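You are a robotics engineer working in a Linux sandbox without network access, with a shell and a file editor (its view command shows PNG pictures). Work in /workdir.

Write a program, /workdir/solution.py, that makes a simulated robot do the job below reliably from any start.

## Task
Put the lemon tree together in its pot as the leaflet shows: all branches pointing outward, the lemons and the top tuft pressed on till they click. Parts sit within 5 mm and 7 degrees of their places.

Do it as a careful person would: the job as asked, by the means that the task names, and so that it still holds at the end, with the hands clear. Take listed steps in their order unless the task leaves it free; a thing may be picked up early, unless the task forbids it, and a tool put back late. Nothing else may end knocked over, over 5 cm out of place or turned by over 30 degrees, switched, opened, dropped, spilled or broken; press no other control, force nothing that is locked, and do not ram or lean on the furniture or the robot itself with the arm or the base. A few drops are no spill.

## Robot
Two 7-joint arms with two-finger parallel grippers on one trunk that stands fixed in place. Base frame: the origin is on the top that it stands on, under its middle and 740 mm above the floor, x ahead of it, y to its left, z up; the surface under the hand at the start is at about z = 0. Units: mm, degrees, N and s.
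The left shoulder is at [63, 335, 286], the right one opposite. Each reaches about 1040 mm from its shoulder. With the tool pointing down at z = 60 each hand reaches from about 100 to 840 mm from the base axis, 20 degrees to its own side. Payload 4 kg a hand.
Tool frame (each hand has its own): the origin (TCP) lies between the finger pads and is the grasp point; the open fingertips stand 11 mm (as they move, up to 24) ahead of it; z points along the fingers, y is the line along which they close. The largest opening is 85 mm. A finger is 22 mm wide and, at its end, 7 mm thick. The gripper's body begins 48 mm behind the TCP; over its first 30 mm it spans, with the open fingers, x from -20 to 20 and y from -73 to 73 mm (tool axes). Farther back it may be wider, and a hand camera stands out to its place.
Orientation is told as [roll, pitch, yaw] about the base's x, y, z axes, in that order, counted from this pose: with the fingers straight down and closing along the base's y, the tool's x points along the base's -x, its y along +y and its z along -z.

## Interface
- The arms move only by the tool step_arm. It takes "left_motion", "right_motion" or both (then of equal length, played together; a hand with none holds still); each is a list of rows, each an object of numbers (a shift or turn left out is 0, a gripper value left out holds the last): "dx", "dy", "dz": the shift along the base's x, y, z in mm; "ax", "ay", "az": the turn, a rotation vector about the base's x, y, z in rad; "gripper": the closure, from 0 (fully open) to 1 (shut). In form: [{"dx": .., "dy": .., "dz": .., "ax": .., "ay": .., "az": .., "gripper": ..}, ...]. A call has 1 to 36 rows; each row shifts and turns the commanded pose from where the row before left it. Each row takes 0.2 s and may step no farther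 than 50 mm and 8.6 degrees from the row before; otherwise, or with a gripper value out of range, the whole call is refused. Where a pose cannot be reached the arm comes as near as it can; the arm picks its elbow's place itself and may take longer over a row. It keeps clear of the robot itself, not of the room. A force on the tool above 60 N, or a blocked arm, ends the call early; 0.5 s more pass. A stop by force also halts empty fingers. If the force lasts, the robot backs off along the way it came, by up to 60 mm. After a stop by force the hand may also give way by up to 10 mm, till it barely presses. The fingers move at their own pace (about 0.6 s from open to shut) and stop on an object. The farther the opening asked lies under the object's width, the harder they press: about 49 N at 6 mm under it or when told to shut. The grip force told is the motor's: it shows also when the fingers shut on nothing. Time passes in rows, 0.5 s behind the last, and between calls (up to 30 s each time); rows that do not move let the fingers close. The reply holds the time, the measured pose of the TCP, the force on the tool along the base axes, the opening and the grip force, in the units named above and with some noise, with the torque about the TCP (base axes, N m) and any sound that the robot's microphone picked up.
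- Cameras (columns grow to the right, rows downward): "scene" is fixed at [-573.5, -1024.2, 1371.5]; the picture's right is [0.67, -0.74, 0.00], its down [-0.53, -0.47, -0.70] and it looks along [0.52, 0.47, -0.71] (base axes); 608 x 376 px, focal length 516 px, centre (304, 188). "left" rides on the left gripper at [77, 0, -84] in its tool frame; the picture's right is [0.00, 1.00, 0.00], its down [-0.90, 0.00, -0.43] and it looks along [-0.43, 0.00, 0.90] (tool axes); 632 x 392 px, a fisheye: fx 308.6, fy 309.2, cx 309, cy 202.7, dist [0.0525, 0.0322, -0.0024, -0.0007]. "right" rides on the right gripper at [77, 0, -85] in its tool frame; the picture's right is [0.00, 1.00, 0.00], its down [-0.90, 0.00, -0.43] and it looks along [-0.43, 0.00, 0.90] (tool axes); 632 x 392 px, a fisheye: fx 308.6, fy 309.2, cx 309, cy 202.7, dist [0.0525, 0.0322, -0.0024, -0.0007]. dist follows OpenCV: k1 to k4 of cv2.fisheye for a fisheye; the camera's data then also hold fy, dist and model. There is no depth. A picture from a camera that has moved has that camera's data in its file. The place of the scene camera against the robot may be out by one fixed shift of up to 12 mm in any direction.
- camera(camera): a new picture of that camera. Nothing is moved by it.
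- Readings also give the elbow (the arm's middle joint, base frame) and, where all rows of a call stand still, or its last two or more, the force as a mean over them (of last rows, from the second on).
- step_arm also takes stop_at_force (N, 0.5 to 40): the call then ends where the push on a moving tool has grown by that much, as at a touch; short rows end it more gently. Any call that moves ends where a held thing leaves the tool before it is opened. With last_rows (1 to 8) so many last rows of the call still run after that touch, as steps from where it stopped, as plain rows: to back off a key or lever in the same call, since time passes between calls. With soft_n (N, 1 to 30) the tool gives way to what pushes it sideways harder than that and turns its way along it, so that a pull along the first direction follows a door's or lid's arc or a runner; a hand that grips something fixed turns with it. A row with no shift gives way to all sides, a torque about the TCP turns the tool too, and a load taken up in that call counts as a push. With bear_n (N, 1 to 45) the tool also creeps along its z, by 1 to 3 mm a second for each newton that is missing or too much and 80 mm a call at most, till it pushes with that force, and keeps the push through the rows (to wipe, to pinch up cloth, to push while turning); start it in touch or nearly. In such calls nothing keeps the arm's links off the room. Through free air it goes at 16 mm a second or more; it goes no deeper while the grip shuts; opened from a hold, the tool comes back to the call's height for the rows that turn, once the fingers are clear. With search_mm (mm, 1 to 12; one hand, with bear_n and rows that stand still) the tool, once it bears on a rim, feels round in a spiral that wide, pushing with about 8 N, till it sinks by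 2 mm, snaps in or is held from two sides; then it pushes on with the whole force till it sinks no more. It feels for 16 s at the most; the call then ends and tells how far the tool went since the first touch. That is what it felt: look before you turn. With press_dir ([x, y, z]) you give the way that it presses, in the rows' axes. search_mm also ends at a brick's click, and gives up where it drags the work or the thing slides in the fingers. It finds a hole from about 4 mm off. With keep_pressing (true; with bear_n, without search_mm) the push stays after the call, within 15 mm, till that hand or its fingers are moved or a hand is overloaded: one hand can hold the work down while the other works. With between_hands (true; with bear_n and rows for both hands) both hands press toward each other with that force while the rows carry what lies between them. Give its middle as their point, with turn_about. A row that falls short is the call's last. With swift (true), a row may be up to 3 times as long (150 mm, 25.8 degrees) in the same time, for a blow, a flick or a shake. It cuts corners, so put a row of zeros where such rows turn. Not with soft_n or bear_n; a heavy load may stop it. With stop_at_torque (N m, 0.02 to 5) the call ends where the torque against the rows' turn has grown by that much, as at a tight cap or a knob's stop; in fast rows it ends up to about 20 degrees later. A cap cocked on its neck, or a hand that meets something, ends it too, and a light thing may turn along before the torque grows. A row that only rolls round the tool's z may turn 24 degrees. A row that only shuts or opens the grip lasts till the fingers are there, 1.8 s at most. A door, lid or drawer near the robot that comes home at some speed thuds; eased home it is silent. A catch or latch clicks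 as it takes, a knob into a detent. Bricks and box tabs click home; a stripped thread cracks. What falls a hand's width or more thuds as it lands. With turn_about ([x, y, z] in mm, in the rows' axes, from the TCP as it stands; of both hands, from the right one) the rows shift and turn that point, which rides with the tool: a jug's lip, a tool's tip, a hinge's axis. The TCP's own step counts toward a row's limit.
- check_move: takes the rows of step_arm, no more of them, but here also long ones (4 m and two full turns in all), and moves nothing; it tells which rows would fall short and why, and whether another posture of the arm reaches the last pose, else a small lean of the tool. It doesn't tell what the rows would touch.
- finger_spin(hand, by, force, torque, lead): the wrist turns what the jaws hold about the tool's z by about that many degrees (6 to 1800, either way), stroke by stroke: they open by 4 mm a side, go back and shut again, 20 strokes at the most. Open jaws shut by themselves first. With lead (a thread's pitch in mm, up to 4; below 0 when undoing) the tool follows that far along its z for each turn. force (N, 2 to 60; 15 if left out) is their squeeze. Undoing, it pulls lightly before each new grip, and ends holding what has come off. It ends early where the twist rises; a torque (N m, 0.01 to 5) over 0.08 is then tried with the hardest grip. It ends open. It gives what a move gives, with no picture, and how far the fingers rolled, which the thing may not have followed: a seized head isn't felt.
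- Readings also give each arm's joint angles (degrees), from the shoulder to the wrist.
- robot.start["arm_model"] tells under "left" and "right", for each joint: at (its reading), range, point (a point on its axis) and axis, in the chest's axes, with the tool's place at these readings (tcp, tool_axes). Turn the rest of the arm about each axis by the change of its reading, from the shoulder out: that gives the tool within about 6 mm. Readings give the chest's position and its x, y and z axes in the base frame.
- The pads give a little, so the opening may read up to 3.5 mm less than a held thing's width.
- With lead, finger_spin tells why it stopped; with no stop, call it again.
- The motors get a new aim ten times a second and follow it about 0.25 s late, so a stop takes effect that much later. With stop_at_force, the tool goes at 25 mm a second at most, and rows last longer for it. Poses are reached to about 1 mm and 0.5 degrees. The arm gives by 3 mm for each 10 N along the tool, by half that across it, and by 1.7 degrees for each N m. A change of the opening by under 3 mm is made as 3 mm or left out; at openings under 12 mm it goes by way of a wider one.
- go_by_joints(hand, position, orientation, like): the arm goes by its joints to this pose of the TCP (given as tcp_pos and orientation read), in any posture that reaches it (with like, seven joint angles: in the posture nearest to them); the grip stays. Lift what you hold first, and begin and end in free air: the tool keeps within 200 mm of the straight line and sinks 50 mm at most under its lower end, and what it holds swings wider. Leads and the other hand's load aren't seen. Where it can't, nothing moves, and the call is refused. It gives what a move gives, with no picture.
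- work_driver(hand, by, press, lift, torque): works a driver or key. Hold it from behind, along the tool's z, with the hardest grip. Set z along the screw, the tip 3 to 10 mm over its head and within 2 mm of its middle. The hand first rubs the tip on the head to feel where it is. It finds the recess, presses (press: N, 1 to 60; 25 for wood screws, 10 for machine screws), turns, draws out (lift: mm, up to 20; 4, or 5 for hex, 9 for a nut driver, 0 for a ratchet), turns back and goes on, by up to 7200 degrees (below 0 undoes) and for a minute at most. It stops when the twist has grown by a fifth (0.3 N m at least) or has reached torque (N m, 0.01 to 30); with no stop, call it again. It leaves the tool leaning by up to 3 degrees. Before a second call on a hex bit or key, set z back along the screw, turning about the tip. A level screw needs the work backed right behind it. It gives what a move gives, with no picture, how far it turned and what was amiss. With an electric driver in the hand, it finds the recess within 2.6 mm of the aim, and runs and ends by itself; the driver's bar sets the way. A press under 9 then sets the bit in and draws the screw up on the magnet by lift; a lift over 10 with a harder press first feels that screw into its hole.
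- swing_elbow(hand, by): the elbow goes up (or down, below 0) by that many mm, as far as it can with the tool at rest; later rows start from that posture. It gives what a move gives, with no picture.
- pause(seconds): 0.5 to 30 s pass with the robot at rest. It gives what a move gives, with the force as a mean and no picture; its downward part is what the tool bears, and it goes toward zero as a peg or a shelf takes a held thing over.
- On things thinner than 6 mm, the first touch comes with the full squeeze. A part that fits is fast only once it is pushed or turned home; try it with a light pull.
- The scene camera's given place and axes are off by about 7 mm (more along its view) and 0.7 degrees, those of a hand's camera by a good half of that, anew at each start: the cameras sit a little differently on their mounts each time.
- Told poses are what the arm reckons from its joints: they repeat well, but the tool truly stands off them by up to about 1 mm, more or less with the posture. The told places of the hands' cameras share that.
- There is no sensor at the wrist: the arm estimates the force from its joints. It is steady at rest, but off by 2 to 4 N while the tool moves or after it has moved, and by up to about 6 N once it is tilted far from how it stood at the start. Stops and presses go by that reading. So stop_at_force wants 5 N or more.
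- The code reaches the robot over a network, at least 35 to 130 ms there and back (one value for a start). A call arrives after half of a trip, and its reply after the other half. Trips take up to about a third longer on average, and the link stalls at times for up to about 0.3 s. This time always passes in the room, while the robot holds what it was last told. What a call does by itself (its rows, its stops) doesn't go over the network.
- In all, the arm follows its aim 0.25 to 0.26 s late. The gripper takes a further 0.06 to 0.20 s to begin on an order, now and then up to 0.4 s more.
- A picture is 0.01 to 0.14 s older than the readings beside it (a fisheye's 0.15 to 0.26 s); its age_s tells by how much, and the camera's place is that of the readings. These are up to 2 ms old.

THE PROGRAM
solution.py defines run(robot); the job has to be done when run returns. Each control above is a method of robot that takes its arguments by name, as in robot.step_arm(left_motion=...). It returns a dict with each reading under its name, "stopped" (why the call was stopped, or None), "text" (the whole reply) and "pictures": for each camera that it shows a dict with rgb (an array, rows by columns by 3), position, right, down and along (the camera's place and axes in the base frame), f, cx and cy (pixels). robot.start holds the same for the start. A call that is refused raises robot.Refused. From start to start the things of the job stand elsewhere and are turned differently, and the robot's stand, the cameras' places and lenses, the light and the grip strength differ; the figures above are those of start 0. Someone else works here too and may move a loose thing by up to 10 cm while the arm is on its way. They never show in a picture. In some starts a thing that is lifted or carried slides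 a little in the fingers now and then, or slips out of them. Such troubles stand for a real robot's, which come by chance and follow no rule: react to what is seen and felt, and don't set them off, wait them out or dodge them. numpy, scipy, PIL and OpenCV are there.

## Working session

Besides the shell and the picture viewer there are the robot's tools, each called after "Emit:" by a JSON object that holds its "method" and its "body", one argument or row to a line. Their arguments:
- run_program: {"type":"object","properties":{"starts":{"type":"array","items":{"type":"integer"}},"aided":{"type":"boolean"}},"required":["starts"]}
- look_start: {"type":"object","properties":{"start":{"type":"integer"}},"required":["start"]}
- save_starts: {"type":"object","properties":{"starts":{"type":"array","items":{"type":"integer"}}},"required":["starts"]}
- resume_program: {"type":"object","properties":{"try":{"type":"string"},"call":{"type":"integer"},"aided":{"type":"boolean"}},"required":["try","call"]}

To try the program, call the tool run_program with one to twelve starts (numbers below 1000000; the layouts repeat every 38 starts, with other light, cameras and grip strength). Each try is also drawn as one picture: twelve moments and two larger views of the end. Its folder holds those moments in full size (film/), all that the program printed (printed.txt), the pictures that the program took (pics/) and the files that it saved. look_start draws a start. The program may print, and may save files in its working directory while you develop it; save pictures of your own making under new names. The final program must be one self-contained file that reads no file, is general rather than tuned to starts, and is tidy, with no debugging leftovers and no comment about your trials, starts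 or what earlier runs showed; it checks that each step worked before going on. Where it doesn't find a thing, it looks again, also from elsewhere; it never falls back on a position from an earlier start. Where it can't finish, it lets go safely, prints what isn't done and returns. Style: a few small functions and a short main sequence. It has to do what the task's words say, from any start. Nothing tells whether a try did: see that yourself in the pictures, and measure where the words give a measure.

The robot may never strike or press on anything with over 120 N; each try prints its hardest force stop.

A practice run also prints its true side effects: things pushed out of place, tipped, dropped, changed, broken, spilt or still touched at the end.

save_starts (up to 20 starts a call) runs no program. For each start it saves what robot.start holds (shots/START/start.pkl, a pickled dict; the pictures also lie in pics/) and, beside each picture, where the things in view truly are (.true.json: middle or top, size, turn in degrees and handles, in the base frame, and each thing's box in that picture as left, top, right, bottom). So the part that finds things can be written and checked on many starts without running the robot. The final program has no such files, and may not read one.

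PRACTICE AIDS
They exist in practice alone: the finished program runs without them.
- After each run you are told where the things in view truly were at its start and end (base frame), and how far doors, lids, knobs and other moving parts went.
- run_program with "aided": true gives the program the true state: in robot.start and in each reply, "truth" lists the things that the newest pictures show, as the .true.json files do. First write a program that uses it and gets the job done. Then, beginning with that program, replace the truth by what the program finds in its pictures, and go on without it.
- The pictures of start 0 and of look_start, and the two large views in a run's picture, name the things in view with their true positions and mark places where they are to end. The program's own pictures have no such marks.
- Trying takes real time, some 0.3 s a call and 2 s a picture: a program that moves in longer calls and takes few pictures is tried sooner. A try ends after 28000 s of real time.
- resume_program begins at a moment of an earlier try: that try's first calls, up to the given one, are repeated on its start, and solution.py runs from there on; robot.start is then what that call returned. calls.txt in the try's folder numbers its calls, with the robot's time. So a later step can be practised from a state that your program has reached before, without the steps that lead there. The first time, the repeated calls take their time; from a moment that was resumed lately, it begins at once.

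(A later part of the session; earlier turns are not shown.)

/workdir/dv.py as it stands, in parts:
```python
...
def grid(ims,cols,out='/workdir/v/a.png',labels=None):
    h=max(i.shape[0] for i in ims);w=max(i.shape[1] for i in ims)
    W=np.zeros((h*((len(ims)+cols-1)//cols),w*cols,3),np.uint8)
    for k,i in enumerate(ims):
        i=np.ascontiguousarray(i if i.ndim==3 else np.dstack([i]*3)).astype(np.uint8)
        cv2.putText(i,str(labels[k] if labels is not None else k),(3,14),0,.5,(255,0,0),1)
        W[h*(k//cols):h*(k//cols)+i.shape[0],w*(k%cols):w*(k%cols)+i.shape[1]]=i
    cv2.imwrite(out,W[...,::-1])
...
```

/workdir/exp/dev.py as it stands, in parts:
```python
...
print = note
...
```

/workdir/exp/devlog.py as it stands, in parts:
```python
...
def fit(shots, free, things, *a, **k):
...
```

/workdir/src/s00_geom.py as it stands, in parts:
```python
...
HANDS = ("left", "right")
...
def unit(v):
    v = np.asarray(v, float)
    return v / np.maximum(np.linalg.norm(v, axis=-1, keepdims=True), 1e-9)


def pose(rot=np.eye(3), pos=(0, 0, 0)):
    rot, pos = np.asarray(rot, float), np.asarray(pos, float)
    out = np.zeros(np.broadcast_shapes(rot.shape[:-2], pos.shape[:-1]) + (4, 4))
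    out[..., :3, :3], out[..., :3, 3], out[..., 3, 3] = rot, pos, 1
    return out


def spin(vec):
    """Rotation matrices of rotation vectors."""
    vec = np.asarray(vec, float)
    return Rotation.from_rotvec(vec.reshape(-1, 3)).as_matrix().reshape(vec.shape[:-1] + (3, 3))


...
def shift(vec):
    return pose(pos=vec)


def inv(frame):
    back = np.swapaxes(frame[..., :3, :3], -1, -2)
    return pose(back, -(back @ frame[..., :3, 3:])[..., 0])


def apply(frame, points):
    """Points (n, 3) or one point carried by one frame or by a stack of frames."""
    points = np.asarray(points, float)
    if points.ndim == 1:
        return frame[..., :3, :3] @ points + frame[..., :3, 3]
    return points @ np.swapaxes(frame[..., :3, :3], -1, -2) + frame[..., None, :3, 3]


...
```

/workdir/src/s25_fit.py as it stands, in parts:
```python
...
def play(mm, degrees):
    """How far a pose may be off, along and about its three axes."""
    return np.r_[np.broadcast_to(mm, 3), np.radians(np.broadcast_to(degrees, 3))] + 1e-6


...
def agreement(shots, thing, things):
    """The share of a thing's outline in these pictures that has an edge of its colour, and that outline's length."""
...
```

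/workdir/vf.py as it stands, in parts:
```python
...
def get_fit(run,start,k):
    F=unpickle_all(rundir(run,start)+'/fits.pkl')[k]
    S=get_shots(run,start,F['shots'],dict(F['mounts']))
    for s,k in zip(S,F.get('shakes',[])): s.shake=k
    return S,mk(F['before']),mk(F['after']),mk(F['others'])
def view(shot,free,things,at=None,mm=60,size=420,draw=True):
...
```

View /workdir/v/a.png

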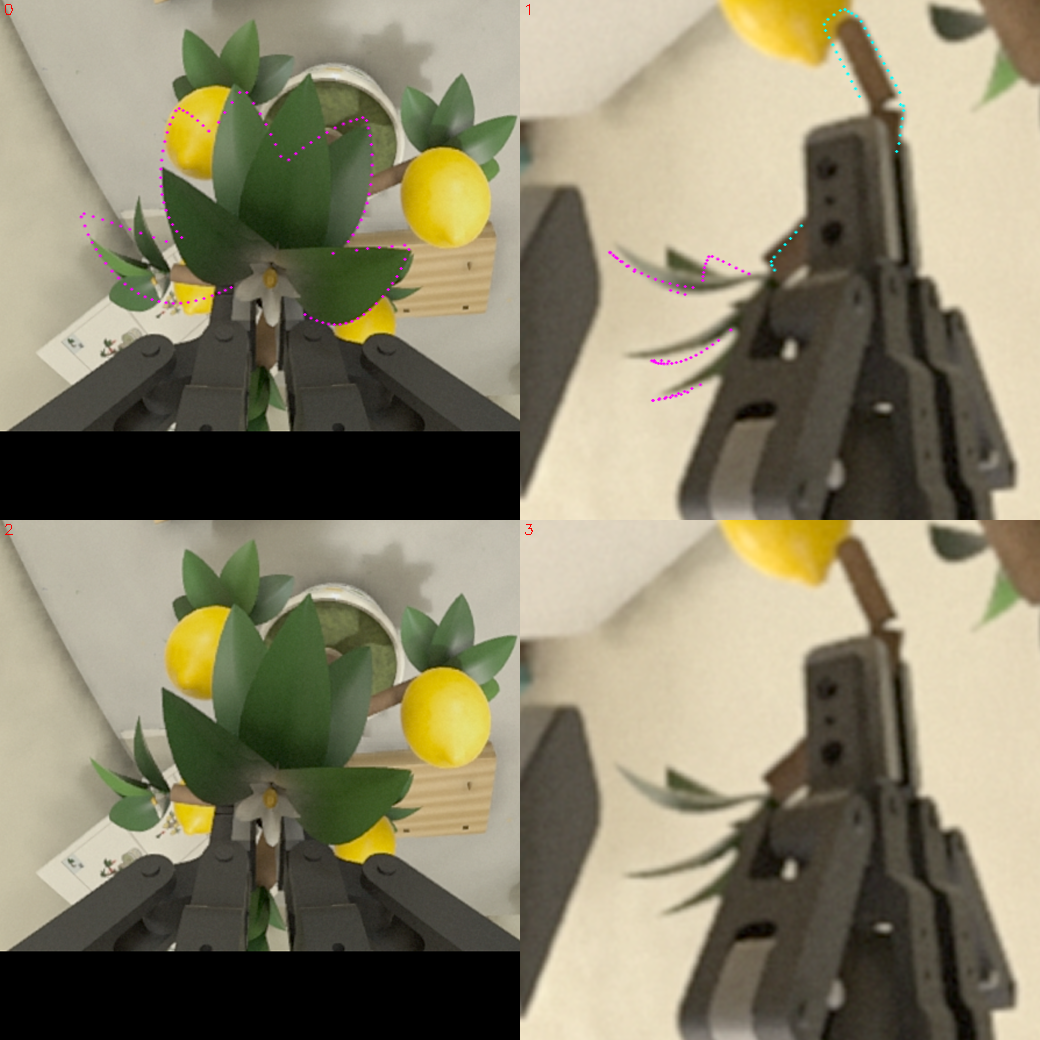

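```bash
cd /workdir; export OMP_NUM_THREADS=1 OPENBLAS_NUM_THREADS=1; cat > t30.py <<'E'
from vf import *
import sys
run,start,k=map(int,sys.argv[1:4]); 
S,b,a,o=get_fit(run,start,k); p=a[0]; things=o+[p]
if len(sys.argv)>5: S=[S[int(i)] for i in sys.argv[5].split(',')]
F0=p.frame.copy(); rng=np.random.default_rng(0); res=[]
hold=apply(inv(F0),np.array([0,0,10.]))
for i in range(int(sys.argv[4])):
    p.frame=F0@shift(hold)@shift(rng.normal(size=3)*6)@pose(spin(rng.normal(size=3)*0.25))@shift(-hold)
    fit(S,{p:play(15,25)},things,20); fit(S,{p:play(8,10)},things,6)
    res.append((agreement(S,p,things)[0],p.frame))
res.sort(key=lambda r:-r[0])
for s,f in res[:6]:
    d=inv(F0)@f; print(round(s,2),(apply(f,hold)-apply(F0,hold)).round(1),np.degrees(Rotation.from_matrix(f[:3,:3]@F0[:3,:3].T).as_rotvec()).round(1))
p.frame=res[0][1]; print(p.frame.round(2), b[0].frame.round(2))
grid([view(s,[p],o,mm=70,size=520) for s in S[-3:]]+[view(s,[p],o,mm=70,size=520,draw=False) for s in S[-3:]],2*len(S[-3:]) if len(S)<2 else len(S[-3:]))
print({h:(S[0].mounts[h][:3,3].round(1)) for h in HANDS})
E
python3 t30.py 11 0 156 60; grep -E "in hand|held" runs/011_start0/notes.txt | cut -c1-150 | tail -75
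```

```text
0.52 [-1.2 -2.3  0.4] [  6.2   2.5 -11.1]
0.52 [-1.2 -2.3  0.4] [  6.2   2.5 -11.1]
0.43 [-6.6  3.1  0.1] [-8.5  0.2  8.3]
0.43 [-6.6  3.1  0.1] [-8.5  0.2  8.3]
0.41 [-4.  -0.4  3.4] [-4.4 -3.   2.3]
0.4 [ -1.7  19.1 -39.3] [-44.2 -39.6 -19.5]
[[ 0.94  0.02 -0.33 -1.24]
 [-0.03 -0.99 -0.16  7.46]
 [-0.33  0.17 -0.93 53.11]
 [ 0.    0.    0.    1.  ]] [[ 0.94  0.19 -0.27 -2.49]
 [ 0.13 -0.96 -0.23  8.51]
 [-0.3   0.18 -0.94 52.7 ]
 [ 0.    0.    0.    1.  ]]
{'left': array([ 4.2, -0. , -3.9]), 'right': array([-2. , -1. , -2.8])}
[94 t=156 r=210 c=46]  held right cost 2.6 w 21.0->21.8 tool tilt 20 skew 15 grip 48.5
[97 t=160 r=216 c=46]   fit5 in hand 0.5mm 0.8d ag=0.98 0.98
[104 t=178 r=240 c=49]   fit6 in hand 1.0mm 0.2d ag=0.97 0.99/0.94
[145 t=244 r=319 c=66]  held left cost 0.0 w 11.2->11.2 tool tilt 9 skew 0 grip 48.9
[148 t=248 r=324 c=67]   fit14 in hand 1.6mm 0.2d ag=0.83 0.83
[157 t=258 r=339 c=69]   fit16 in hand 1.0mm 0.4d ag=0.87 0.84/0.88
[194 t=329 r=411 c=88]  held right cost 0.0 w 11.2->11.2 tool tilt 9 skew 0 grip 48.2
[197 t=333 r=415 c=88]   fit24 in hand 0.8mm 0.2d ag=0.81 0.81
[203 t=343 r=426 c=91]   fit26 in hand 1.1mm 0.5d ag=0.83 0.79/0.86
[245 t=407 r=480 c=98]  held left cost 0.5 w 11.2->11.2 tool tilt 13 skew 0 grip 48.7
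[248 t=410 r=484 c=99]   fit34 in hand 0.9mm 0.8d ag=0.80 0.80
[255 t=422 r=499 c=101]   fit36 in hand 0.8mm 0.4d ag=0.84 0.81/0.86
[296 t=476 r=551 c=108]  held right cost 0.5 w 11.2->11.5 tool tilt 13 skew 0 grip 48.5
[299 t=480 r=556 c=108]   fit44 in hand 1.5mm 2.6d ag=0.77 0.77
[307 t=502 r=582 c=113]   fit46 in hand 0.6mm 2.9d ag=0.81 0.81/0.81
[350 t=572 r=646 c=125]  held left cost 0.0 w 44.6->43.2 tool tilt 0 skew 30 grip 48.6
[353 t=576 r=651 c=125]   fit54 in hand 1.3mm 1.7d ag=0.89 0.89
[360 t=597 r=674 c=128]   fit56 in hand 1.0mm 2.1d ag=0.90 0.88/0.96
[399 t=661 r=755 c=148]  held right cost 0.0 w 44.6->44.2 tool tilt 0 skew 75 grip 47.8
[402 t=665 r=760 c=148]   fit64 in hand 2.5mm 1.2d ag=0.59 0.59
[410 t=681 r=781 c=151]   fit66 in hand 1.8mm 10.7d ag=0.86 0.85/0.88
[435 t=722 r=839 c=158]   stopped step_arm stopped in row 3 (right hand): it sank and bears again, or is held from two sides; the commanded pose is no
[435 t=722 r=839 c=158]   SEARCH ['the right tool went since the first touch: [-3.9, 16.1, -17.2]', 'stopped in row 3 (right hand): it sank and bears 
[451 t=760 r=887 c=163]   fit73 in hand 2.2mm 8.4d ag=0.93 0.89/1.00
[509 t=848 r=979 c=173]  held left cost 0.0 w 44.6->43.2 tool tilt 0 skew 30 grip 48.7
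[512 t=852 r=984 c=174]   fit83 in hand 1.8mm 2.2d ag=0.70 0.70
[520 t=868 r=1005 c=177]   fit85 in hand 1.5mm 3.3d ag=0.92 0.90/0.98
[568 t=934 r=1084 c=185]  held right cost 0.0 w 44.6->43.2 tool tilt 0 skew 30 grip 48.1
[571 t=938 r=1088 c=185]   fit93 in hand 1.8mm 1.5d ag=0.66 0.66
[580 t=962 r=1124 c=195]   fit95 in hand 2.7mm 2.2d ag=0.78 0.80/0.73
[637 t=1064 r=1239 c=221]  held right cost 7.5 w 41.6->41.6 tool tilt 33 skew 15 grip 48.5
[640 t=1068 r=1244 c=222]   fit104 in hand 0.7mm 0.4d ag=0.98 0.98
[648 t=1087 r=1270 c=225]   fit106 in hand 0.9mm 1.0d ag=0.90 0.92/0.87
[693 t=1143 r=1336 c=233]  held right cost 2.2 w 15.8->16.0 tool tilt 30 skew 45 grip 48.9
[696 t=1146 r=1342 c=233]   fit115 in hand 1.0mm 1.5d ag=0.50 0.50
[703 t=1160 r=1362 c=235]   fit117 in hand 2.0mm 1.7d ag=0.84 0.89/0.81
[761 t=1241 r=1461 c=250]  held right cost 1.3 w 9.5->7.7 tool tilt 29 skew 0 grip 48.9
[764 t=1244 r=1466 c=250]   fit127 in hand 0.6mm 1.2d ag=0.60 0.60
[773 t=1267 r=1498 c=257]   fit129 in hand 3.3mm 5.1d ag=0.80 0.73/0.82
[805 t=1313 r=1565 c=263]   fit135 in hand 3.1mm 8.8d ag=0.84 0.68/0.98
[859 t=1382 r=1645 c=275]  held right cost 2.8 w 9.5->7.7 tool tilt 37 skew 0 grip 48.7
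[862 t=1386 r=1650 c=275]   fit146 in hand 1.2mm 0.8d ag=0.70 0.70
[872 t=1427 r=1701 c=287]   fit148 in hand 0.7mm 2.2d ag=0.91 0.83/0.94
[917 t=1514 r=1798 c=313]  held right cost 9.5 w 9.5->8.0 tool tilt 39 skew 15 grip 48.8
[920 t=1518 r=1802 c=313]   fit156 in hand 0.5mm 5.6d ag=0.26 0.26
[931 t=1541 r=1829 c=315]   fit158 in hand 2.7mm 12.8d ag=0.32 0.31/0.34
[941 t=1561 r=1857 c=320]   fit161 in hand 0.4mm 0.3d ag=0.30 0.42/0.23/0.44
[957 t=1600 r=1909 c=330]   fit163 in hand 0.8mm 4.2d ag=0.38 0.24/0.76
[966 t=1611 r=1925 c=333]   fit166 in hand 1.2mm 1.1d ag=0.42 0.73/0.20/0.52
[979 t=1651 r=1985 c=351]   fit168 in hand 0.7mm 2.0d ag=0.29 0.24/0.49
[990 t=1672 r=2012 c=355]   fit171 in hand 3.3mm 5.1d ag=0.58 0.26/0.48/0.78
[1016 t=1736 r=2116 c=362]   fit175 in hand 1.8mm 4.3d ag=0.47 0.41/0.60
[1025 t=1760 r=2157 c=377]   fit178 in hand 1.1mm 0.5d ag=0.40 0.42/0.37/0.47
[1037 t=1788 r=2193 c=384]   fit180 in hand 1.6mm 1.3d ag=0.40 0.40/0.38
[1046 t=1804 r=2215 c=387]   fit183 in hand 0.7mm 0.4d ag=0.44 0.45/0.44/0.44
[1059 t=1842 r=2262 c=396]   fit185 in hand 1.0mm 0.5d ag=0.44 0.39/0.54
[1067 t=1856 r=2282 c=399]   fit188 in hand 1.1mm 0.3d ag=0.48 0.52/0.43/0.55
[1151 t=2007 r=2414 c=411]  held right cost 2.0 w 9.5->7.7 tool tilt 31 skew 0 grip 48.6
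[1154 t=2010 r=2418 c=411]   fit191 in hand 1.2mm 1.2d ag=0.46 0.46
[1161 t=2024 r=2437 c=414]   fit193 in hand 0.6mm 1.3d ag=0.62 0.43/0.72
[1237 t=2145 r=2566 c=435]  held right cost 12.4 w 7.8->6.1 tool tilt 61 skew 90 grip 46.9
[1240 t=2148 r=2572 c=435]   fit203 in hand 1.8mm 3.8d ag=0.30 0.30
[1250 t=2169 r=2600 c=439]   fit204 in hand 2.9mm 4.4d ag=0.41 0.48/0.38
[1257 t=2178 r=2613 c=442]   fit205 in hand 1.2mm 1.0d ag=0.41 0.53/0.35
[1266 t=2191 r=2631 c=445]   fit206 in hand 0.6mm 0.5d ag=0.41 0.49/0.38
[1274 t=2202 r=2645 c=447]   fit207 in hand 0.2mm 0.7d ag=0.41 0.52/0.37
[1282 t=2214 r=2661 c=449]   fit208 in hand 0.5mm 0.7d ag=0.41 0.52/0.37
[1291 t=2226 r=2679 c=452]   fit209 in hand 0.7mm 1.3d ag=0.41 0.50/0.36
[1365 t=2353 r=2810 c=466]  held left cost 9.4 w 7.8->6.1 tool tilt 32 skew 90 grip 47.1
[1368 t=2357 r=2816 c=466]   fit212 in hand 2.0mm 4.8d ag=0.30 0.30
[1383 t=2379 r=2852 c=469]   fit213 in hand 4.6mm 11.1d ag=0.27 0.33/0.16
[1391 t=2390 r=2871 c=471]   fit214 in hand 2.0mm 4.2d ag=0.32 0.32/0.31
[1400 t=2402 r=2890 c=474]   fit215 in hand 0.4mm 2.9d ag=0.32 0.32/0.32
[1408 t=2412 r=2908 c=476]   fit216 in hand 0.2mm 1.8d ag=0.33 0.33/0.33
```

View /workdir/v/a.png

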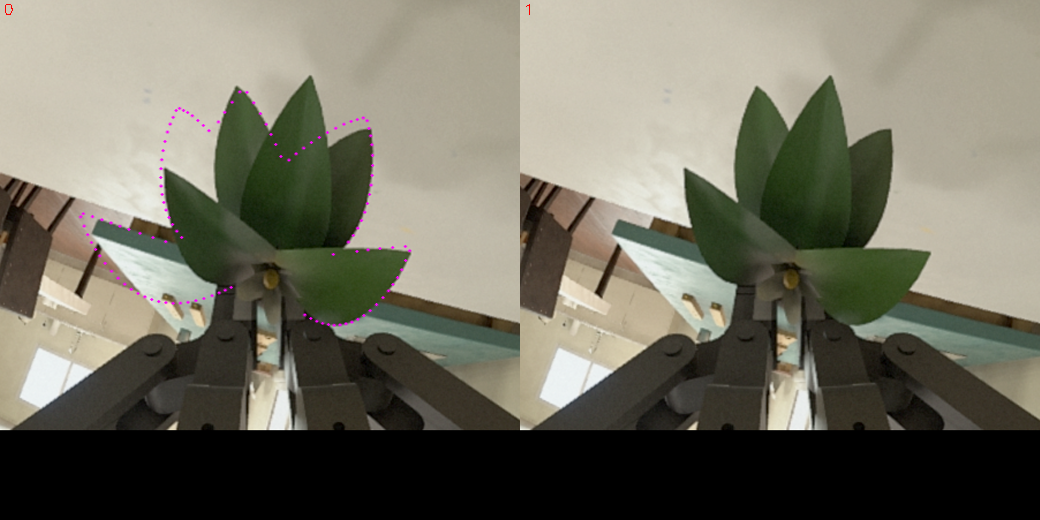

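```bash
cd /workdir; export OMP_NUM_THREADS=1 OPENBLAS_NUM_THREADS=1; cat src/s15_shape.py; cat > t31.py <<'E'
from vf import *
import sys, copy
run,start=map(int,sys.argv[1:3]); ims=[]
def squashed(shape,d,s,c):
    sh=copy.copy(shape); M=np.eye(3)+(s-1)*np.outer(d,d); N=np.linalg.inv(M)
    sh.points=(shape.points-c)@M+c; e=shape.edges.copy(); e[:,0]=(e[:,0]-c)@M+c; e[:,1]=e[:,1]@M; e[:,2]=e[:,2]@M; e[:,3:]=unit(e[:,3:]@N); sh.edges=e
    return sh
for k in map(int,sys.argv[3:]):
    S,b,a,o=get_fit(run,start,k); p=a[0]; things=o+[p]; base=p.shape; res=[]
    for s in (1,.92,.85,.78,.7,.62):
        best=(0,None)
        for F in (a[0].frame.copy() if s==1 else F1,b[0].frame):
            if s==1 and best[1] is None: F1=F
            p.frame=F; p.shape=squashed(base,F[1,:3],s,apply(inv(F),np.array([0,0,10.])))
            fit(S,{p:play(3,8)},things,10); fit(S,{p:play(2,4)},things,4)
            g=agreement(S,p,things)[0]
            if g>best[0]: best=(g,p.frame,p.shape)
        res.append((s,)+best)
    print(k,p.kind,S[0].info['widths'][p.hand],[(r[0],round(r[1],2)) for r in res])
    _,_,p.frame,p.shape=max(res,key=lambda r:r[1]); ims+=[view(s,[p],o,mm=70,size=400) for s in S[-2:]]
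grid(ims,4)
E
python3 t31.py 11 0 156 158 127 129 148 193 204 213 24
```

```text
from s10_kin import *


# ---------------------------------------------------------------- shapes

BARK, LEAF, PEEL, WOOD, MOSS, DARK, PLAIN = range(7)


def ring(radius, sides=24):
    angle = np.arange(sides) * 2 * np.pi / sides
    return radius * np.c_[np.cos(angle), np.sin(angle), np.zeros(sides)]


def square(width, depth=None):
    return np.array([[1, 1, 0], [-1, 1, 0], [-1, -1, 0], [1, -1, 0]]) * [width / 2, (depth or width) / 2, 0]


def spread(a, b, spacing):
    """Evenly spaced points on the segments from a to b, and the segment that each lies on."""
    counts = np.maximum(1, np.ceil(np.linalg.norm(b - a, axis=1) / spacing)).astype(int)
    index = np.repeat(np.arange(len(a)), counts)
    share = (np.arange(len(index)) - np.repeat(np.cumsum(counts) - counts, counts) + 0.5) / counts[index]
    return a[index] + share[:, None] * (b - a)[index], index, share, counts[index]


def thin_out(points, spacing):
    """Indices of one point for each cell of this size."""
    cells = np.floor(points / spacing).astype(np.int64) @ [1 << 40, 1 << 20, 1]
    return np.unique(cells, return_index=True)[1]


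def cover(grid, spacing):
    """Points all over a grid of quadrangles."""
    a, b, c, d = (v.reshape(-1, 3) for v in (grid[:-1, :-1], grid[1:, :-1], grid[:-1, 1:], grid[1:, 1:]))
    left, i, share, _ = spread(a, b, spacing * 0.7)
    points = spread(left, c[i] + share[:, None] * (d - c)[i], spacing * 0.7)[0]
    return points[thin_out(points, spacing)]


def scattered(points, count):
    """So many of the points, as far from each other as may be."""
    chosen, dist = [], np.linalg.norm(points - points.mean(0), axis=1)
    for _ in range(count):
        chosen.append(points[np.argmax(dist)])
        dist = np.minimum(dist, np.linalg.norm(points - chosen[-1], axis=1))
    return np.array(chosen)


class Shape:
    """A rigid form: coloured surface points, and edge samples that show where their two faces part."""

    def __init__(self, grain=1.5):
        self.grain, self.cores, self.halo = grain, {}, []
        self.points, self.colours = np.zeros((0, 3)), np.zeros(0, int)
        self.edges, self.edge_colours = np.zeros((0, 5, 3)), np.zeros(0, int)

    def balls(self):
        centres = self.points[thin_out(self.points, 6)]
        return np.c_[centres, np.full(len(centres), 2.5)]

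    def probes(self):
        """Points well inside the form and just outside it, with their colours and weights."""
        main, halo = min(self.cores), np.concatenate(self.halo)
        halo = halo[cKDTree(self.points).query(halo)[0] > 6]
        groups = [(scattered(np.concatenate(core), 20), colour, 1 / len(self.cores)) for colour, core in self.cores.items()]
        groups.append((scattered(halo, 20), main, -0.5))
        points, colours, weights = zip(*groups)
        return np.concatenate(points), np.repeat(colours, 20), np.repeat(weights, 20) / 20

    def add_edges(self, a, b, out, face1, face2, colour):
        a, b, out, face1, face2 = (v.reshape(-1, 3) for v in np.broadcast_arrays(a, b, out, face1, face2))
        place, i, _, counts = spread(a, b, 1.7 * self.grain)
        rows = np.stack([place, (b - a)[i] / counts[:, None], out[i], face1[i], face2[i]], 1)
        self.edges = np.concatenate([self.edges, rows])
        self.edge_colours = np.r_[self.edge_colours, np.full(len(rows), colour)]

    def add_surface(self, grid, colour):
        points = cover(grid, self.grain)
        self.points, self.colours = np.r_[self.points, points], np.r_[self.colours, np.full(len(points), colour)]

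    def skin(self, rings, colour):
        """A closed body through a row of rings, which run anticlockwise about its length."""
        rings = np.array(rings, float)
        centres = rings.mean(1, keepdims=True)
        if colour in (BARK, PEEL):
            self.cores.setdefault(colour, []).append(cover(0.55 * rings + 0.45 * centres, 3))
            self.halo.append(cover(rings + 9 * unit(rings - centres), 5))
        rings = np.concatenate([rings[:1] * 0.01 + centres[:1] * 0.99, rings, rings[-1:] * 0.01 + centres[-1:] * 0.99])
        ahead = np.roll(rings, -1, 1)
        self.add_surface(np.concatenate([rings, rings[:, :1]], 1), colour)
        if colour != PLAIN:
            faces = unit(np.cross(ahead[1:] - rings[:-1], rings[1:] - ahead[:-1]))
            beside = np.roll(faces, 1, 1)[1:-1]
            self.add_edges(rings[1:-2], rings[2:-1], faces[1:-1] + beside, faces[1:-1], beside, colour)
            self.add_edges(rings[1:-1], ahead[1:-1], faces[:-1] + faces[1:], faces[:-1], faces[1:], colour)
        return self

    def lathe(self, profile, colour, at=(0, 0, 0), sides=24):
        return self.skin([ring(radius, sides) + z * Z + at for z, radius in profile], colour)

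    def box(self, low, high, colour):
        low, high = np.array(low, float), np.array(high, float)
        base = square(*(high - low)[:2]) + (low + high) / 2 * [1, 1, 0]
        return self.skin([base + low[2] * Z, base + high[2] * Z], colour)

    def tenon(self, width, length, chamfer):
        return self.skin([square(width - 2 * chamfer) - length * Z, square(width) - (length - 2 * chamfer) * Z,
                          square(width)], BARK)

    def stem(self, path):
        """A round stem through rows of x, z and radius."""
        centres = np.array([[x, 0, z] for x, z, _ in path], float)
        frames = frame_from(np.gradient(centres, axis=0), Y, centres)
        return self.skin([apply(frame, ring(row[2], 16)) for frame, row in zip(frames, path)], BARK)

    def mark(self, outline, dark_inside=True):
        """The border between a dark and a light patch on a level face."""
        ahead = np.roll(outline, -1, 0)
        out = np.cross(ahead - outline, Z) * (1 if dark_inside else -1)
        self.add_edges(outline, ahead, out, Z, -Z, DARK)
        return self

    def leaf(self, base, tip, width, arch, roll=0.0, cup=0.0):
        """A pointed leaf, arched along its midrib and cupped across it."""
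        base, tip = np.array(base, float), np.array(tip, float)
        side, up = (frame_from(tip - base, np.cross(Z, tip - base)) @ turn(Z, roll))[:3, [1, 0]].T * [[1], [-1]]
        t, across = np.linspace(0, 1, 13)[:, None, None], np.linspace(-1, 1, 5)[None, :, None]
        half = width / 2 * np.sin(np.pi * t ** 0.85) ** 0.8
        grid = base + t * (tip - base) + 4 * t * (1 - t) * arch * up + half * (across * side + cup * abs(across) * up)
        self.add_surface(grid, LEAF)
        self.cores.setdefault(LEAF, []).append(grid[2:10, 2])
        for rim, sign in ((grid[:, 0], -1), (grid[:, -1], 1)):
            self.add_edges(rim[1:-1], rim[2:], sign * side, up, -up, LEAF)
        return self
156 sprig 8.0 [(1, np.float64(0.43)), (0.92, np.float64(0.5)), (0.85, np.float64(0.6)), (0.78, np.float64(0.77)), (0.7, np.float64(0.84)), (0.62, np.float64(0.56))]
158 sprig 8.0 [(1, np.float64(0.31)), (0.92, np.float64(0.45)), (0.85, np.float64(0.5)), (0.78, np.float64(0.63)), (0.7, np.float64(0.62)), (0.62, np.float64(0.46))]
127 sprig 7.7 [(1, np.float64(0.64)), (0.92, np.float64(0.95)), (0.85, np.float64(1.0)), (0.78, np.float64(1.0)), (0.7, np.float64(1.0)), (0.62, np.float64(0.75))]
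129 sprig 7.7 [(1, np.float64(0.76)), (0.92, np.float64(0.89)), (0.85, np.float64(0.89)), (0.78, np.float64(0.9)), (0.7, np.float64(0.9)), (0.62, np.float64(0.79))]
148 sprig 7.7 [(1, np.float64(0.91)), (0.92, np.float64(0.95)), (0.85, np.float64(0.96)), (0.78, np.float64(0.96)), (0.7, np.float64(0.94)), (0.62, np.float64(0.8))]
193 sprig 7.7 [(1, np.float64(0.63)), (0.92, np.float64(0.64)), (0.85, np.float64(0.75)), (0.78, np.float64(0.74)), (0.7, np.float64(0.74)), (0.62, np.float64(0.73))]
204 sprig 6.1 [(1, np.float64(0.43)), (0.92, np.float64(0.43)), (0.85, np.float64(0.51)), (0.78, np.float64(0.73)), (0.7, np.float64(0.88)), (0.62, np.float64(0.64))]
213 sprig 6.1 [(1, np.float64(0.31)), (0.92, np.float64(0.47)), (0.85, np.float64(0.74)), (0.78, np.float64(0.92)), (0.7, np.float64(0.9)), (0.62, np.float64(0.57))]
24 branch 11.2 [(1, np.float64(0.81)), (0.92, np.float64(0.74)), (0.85, np.float64(0.63)), (0.78, np.float64(0.52)), (0.7, np.float64(0.49)), (0.62, np.float64(0.46))]
```

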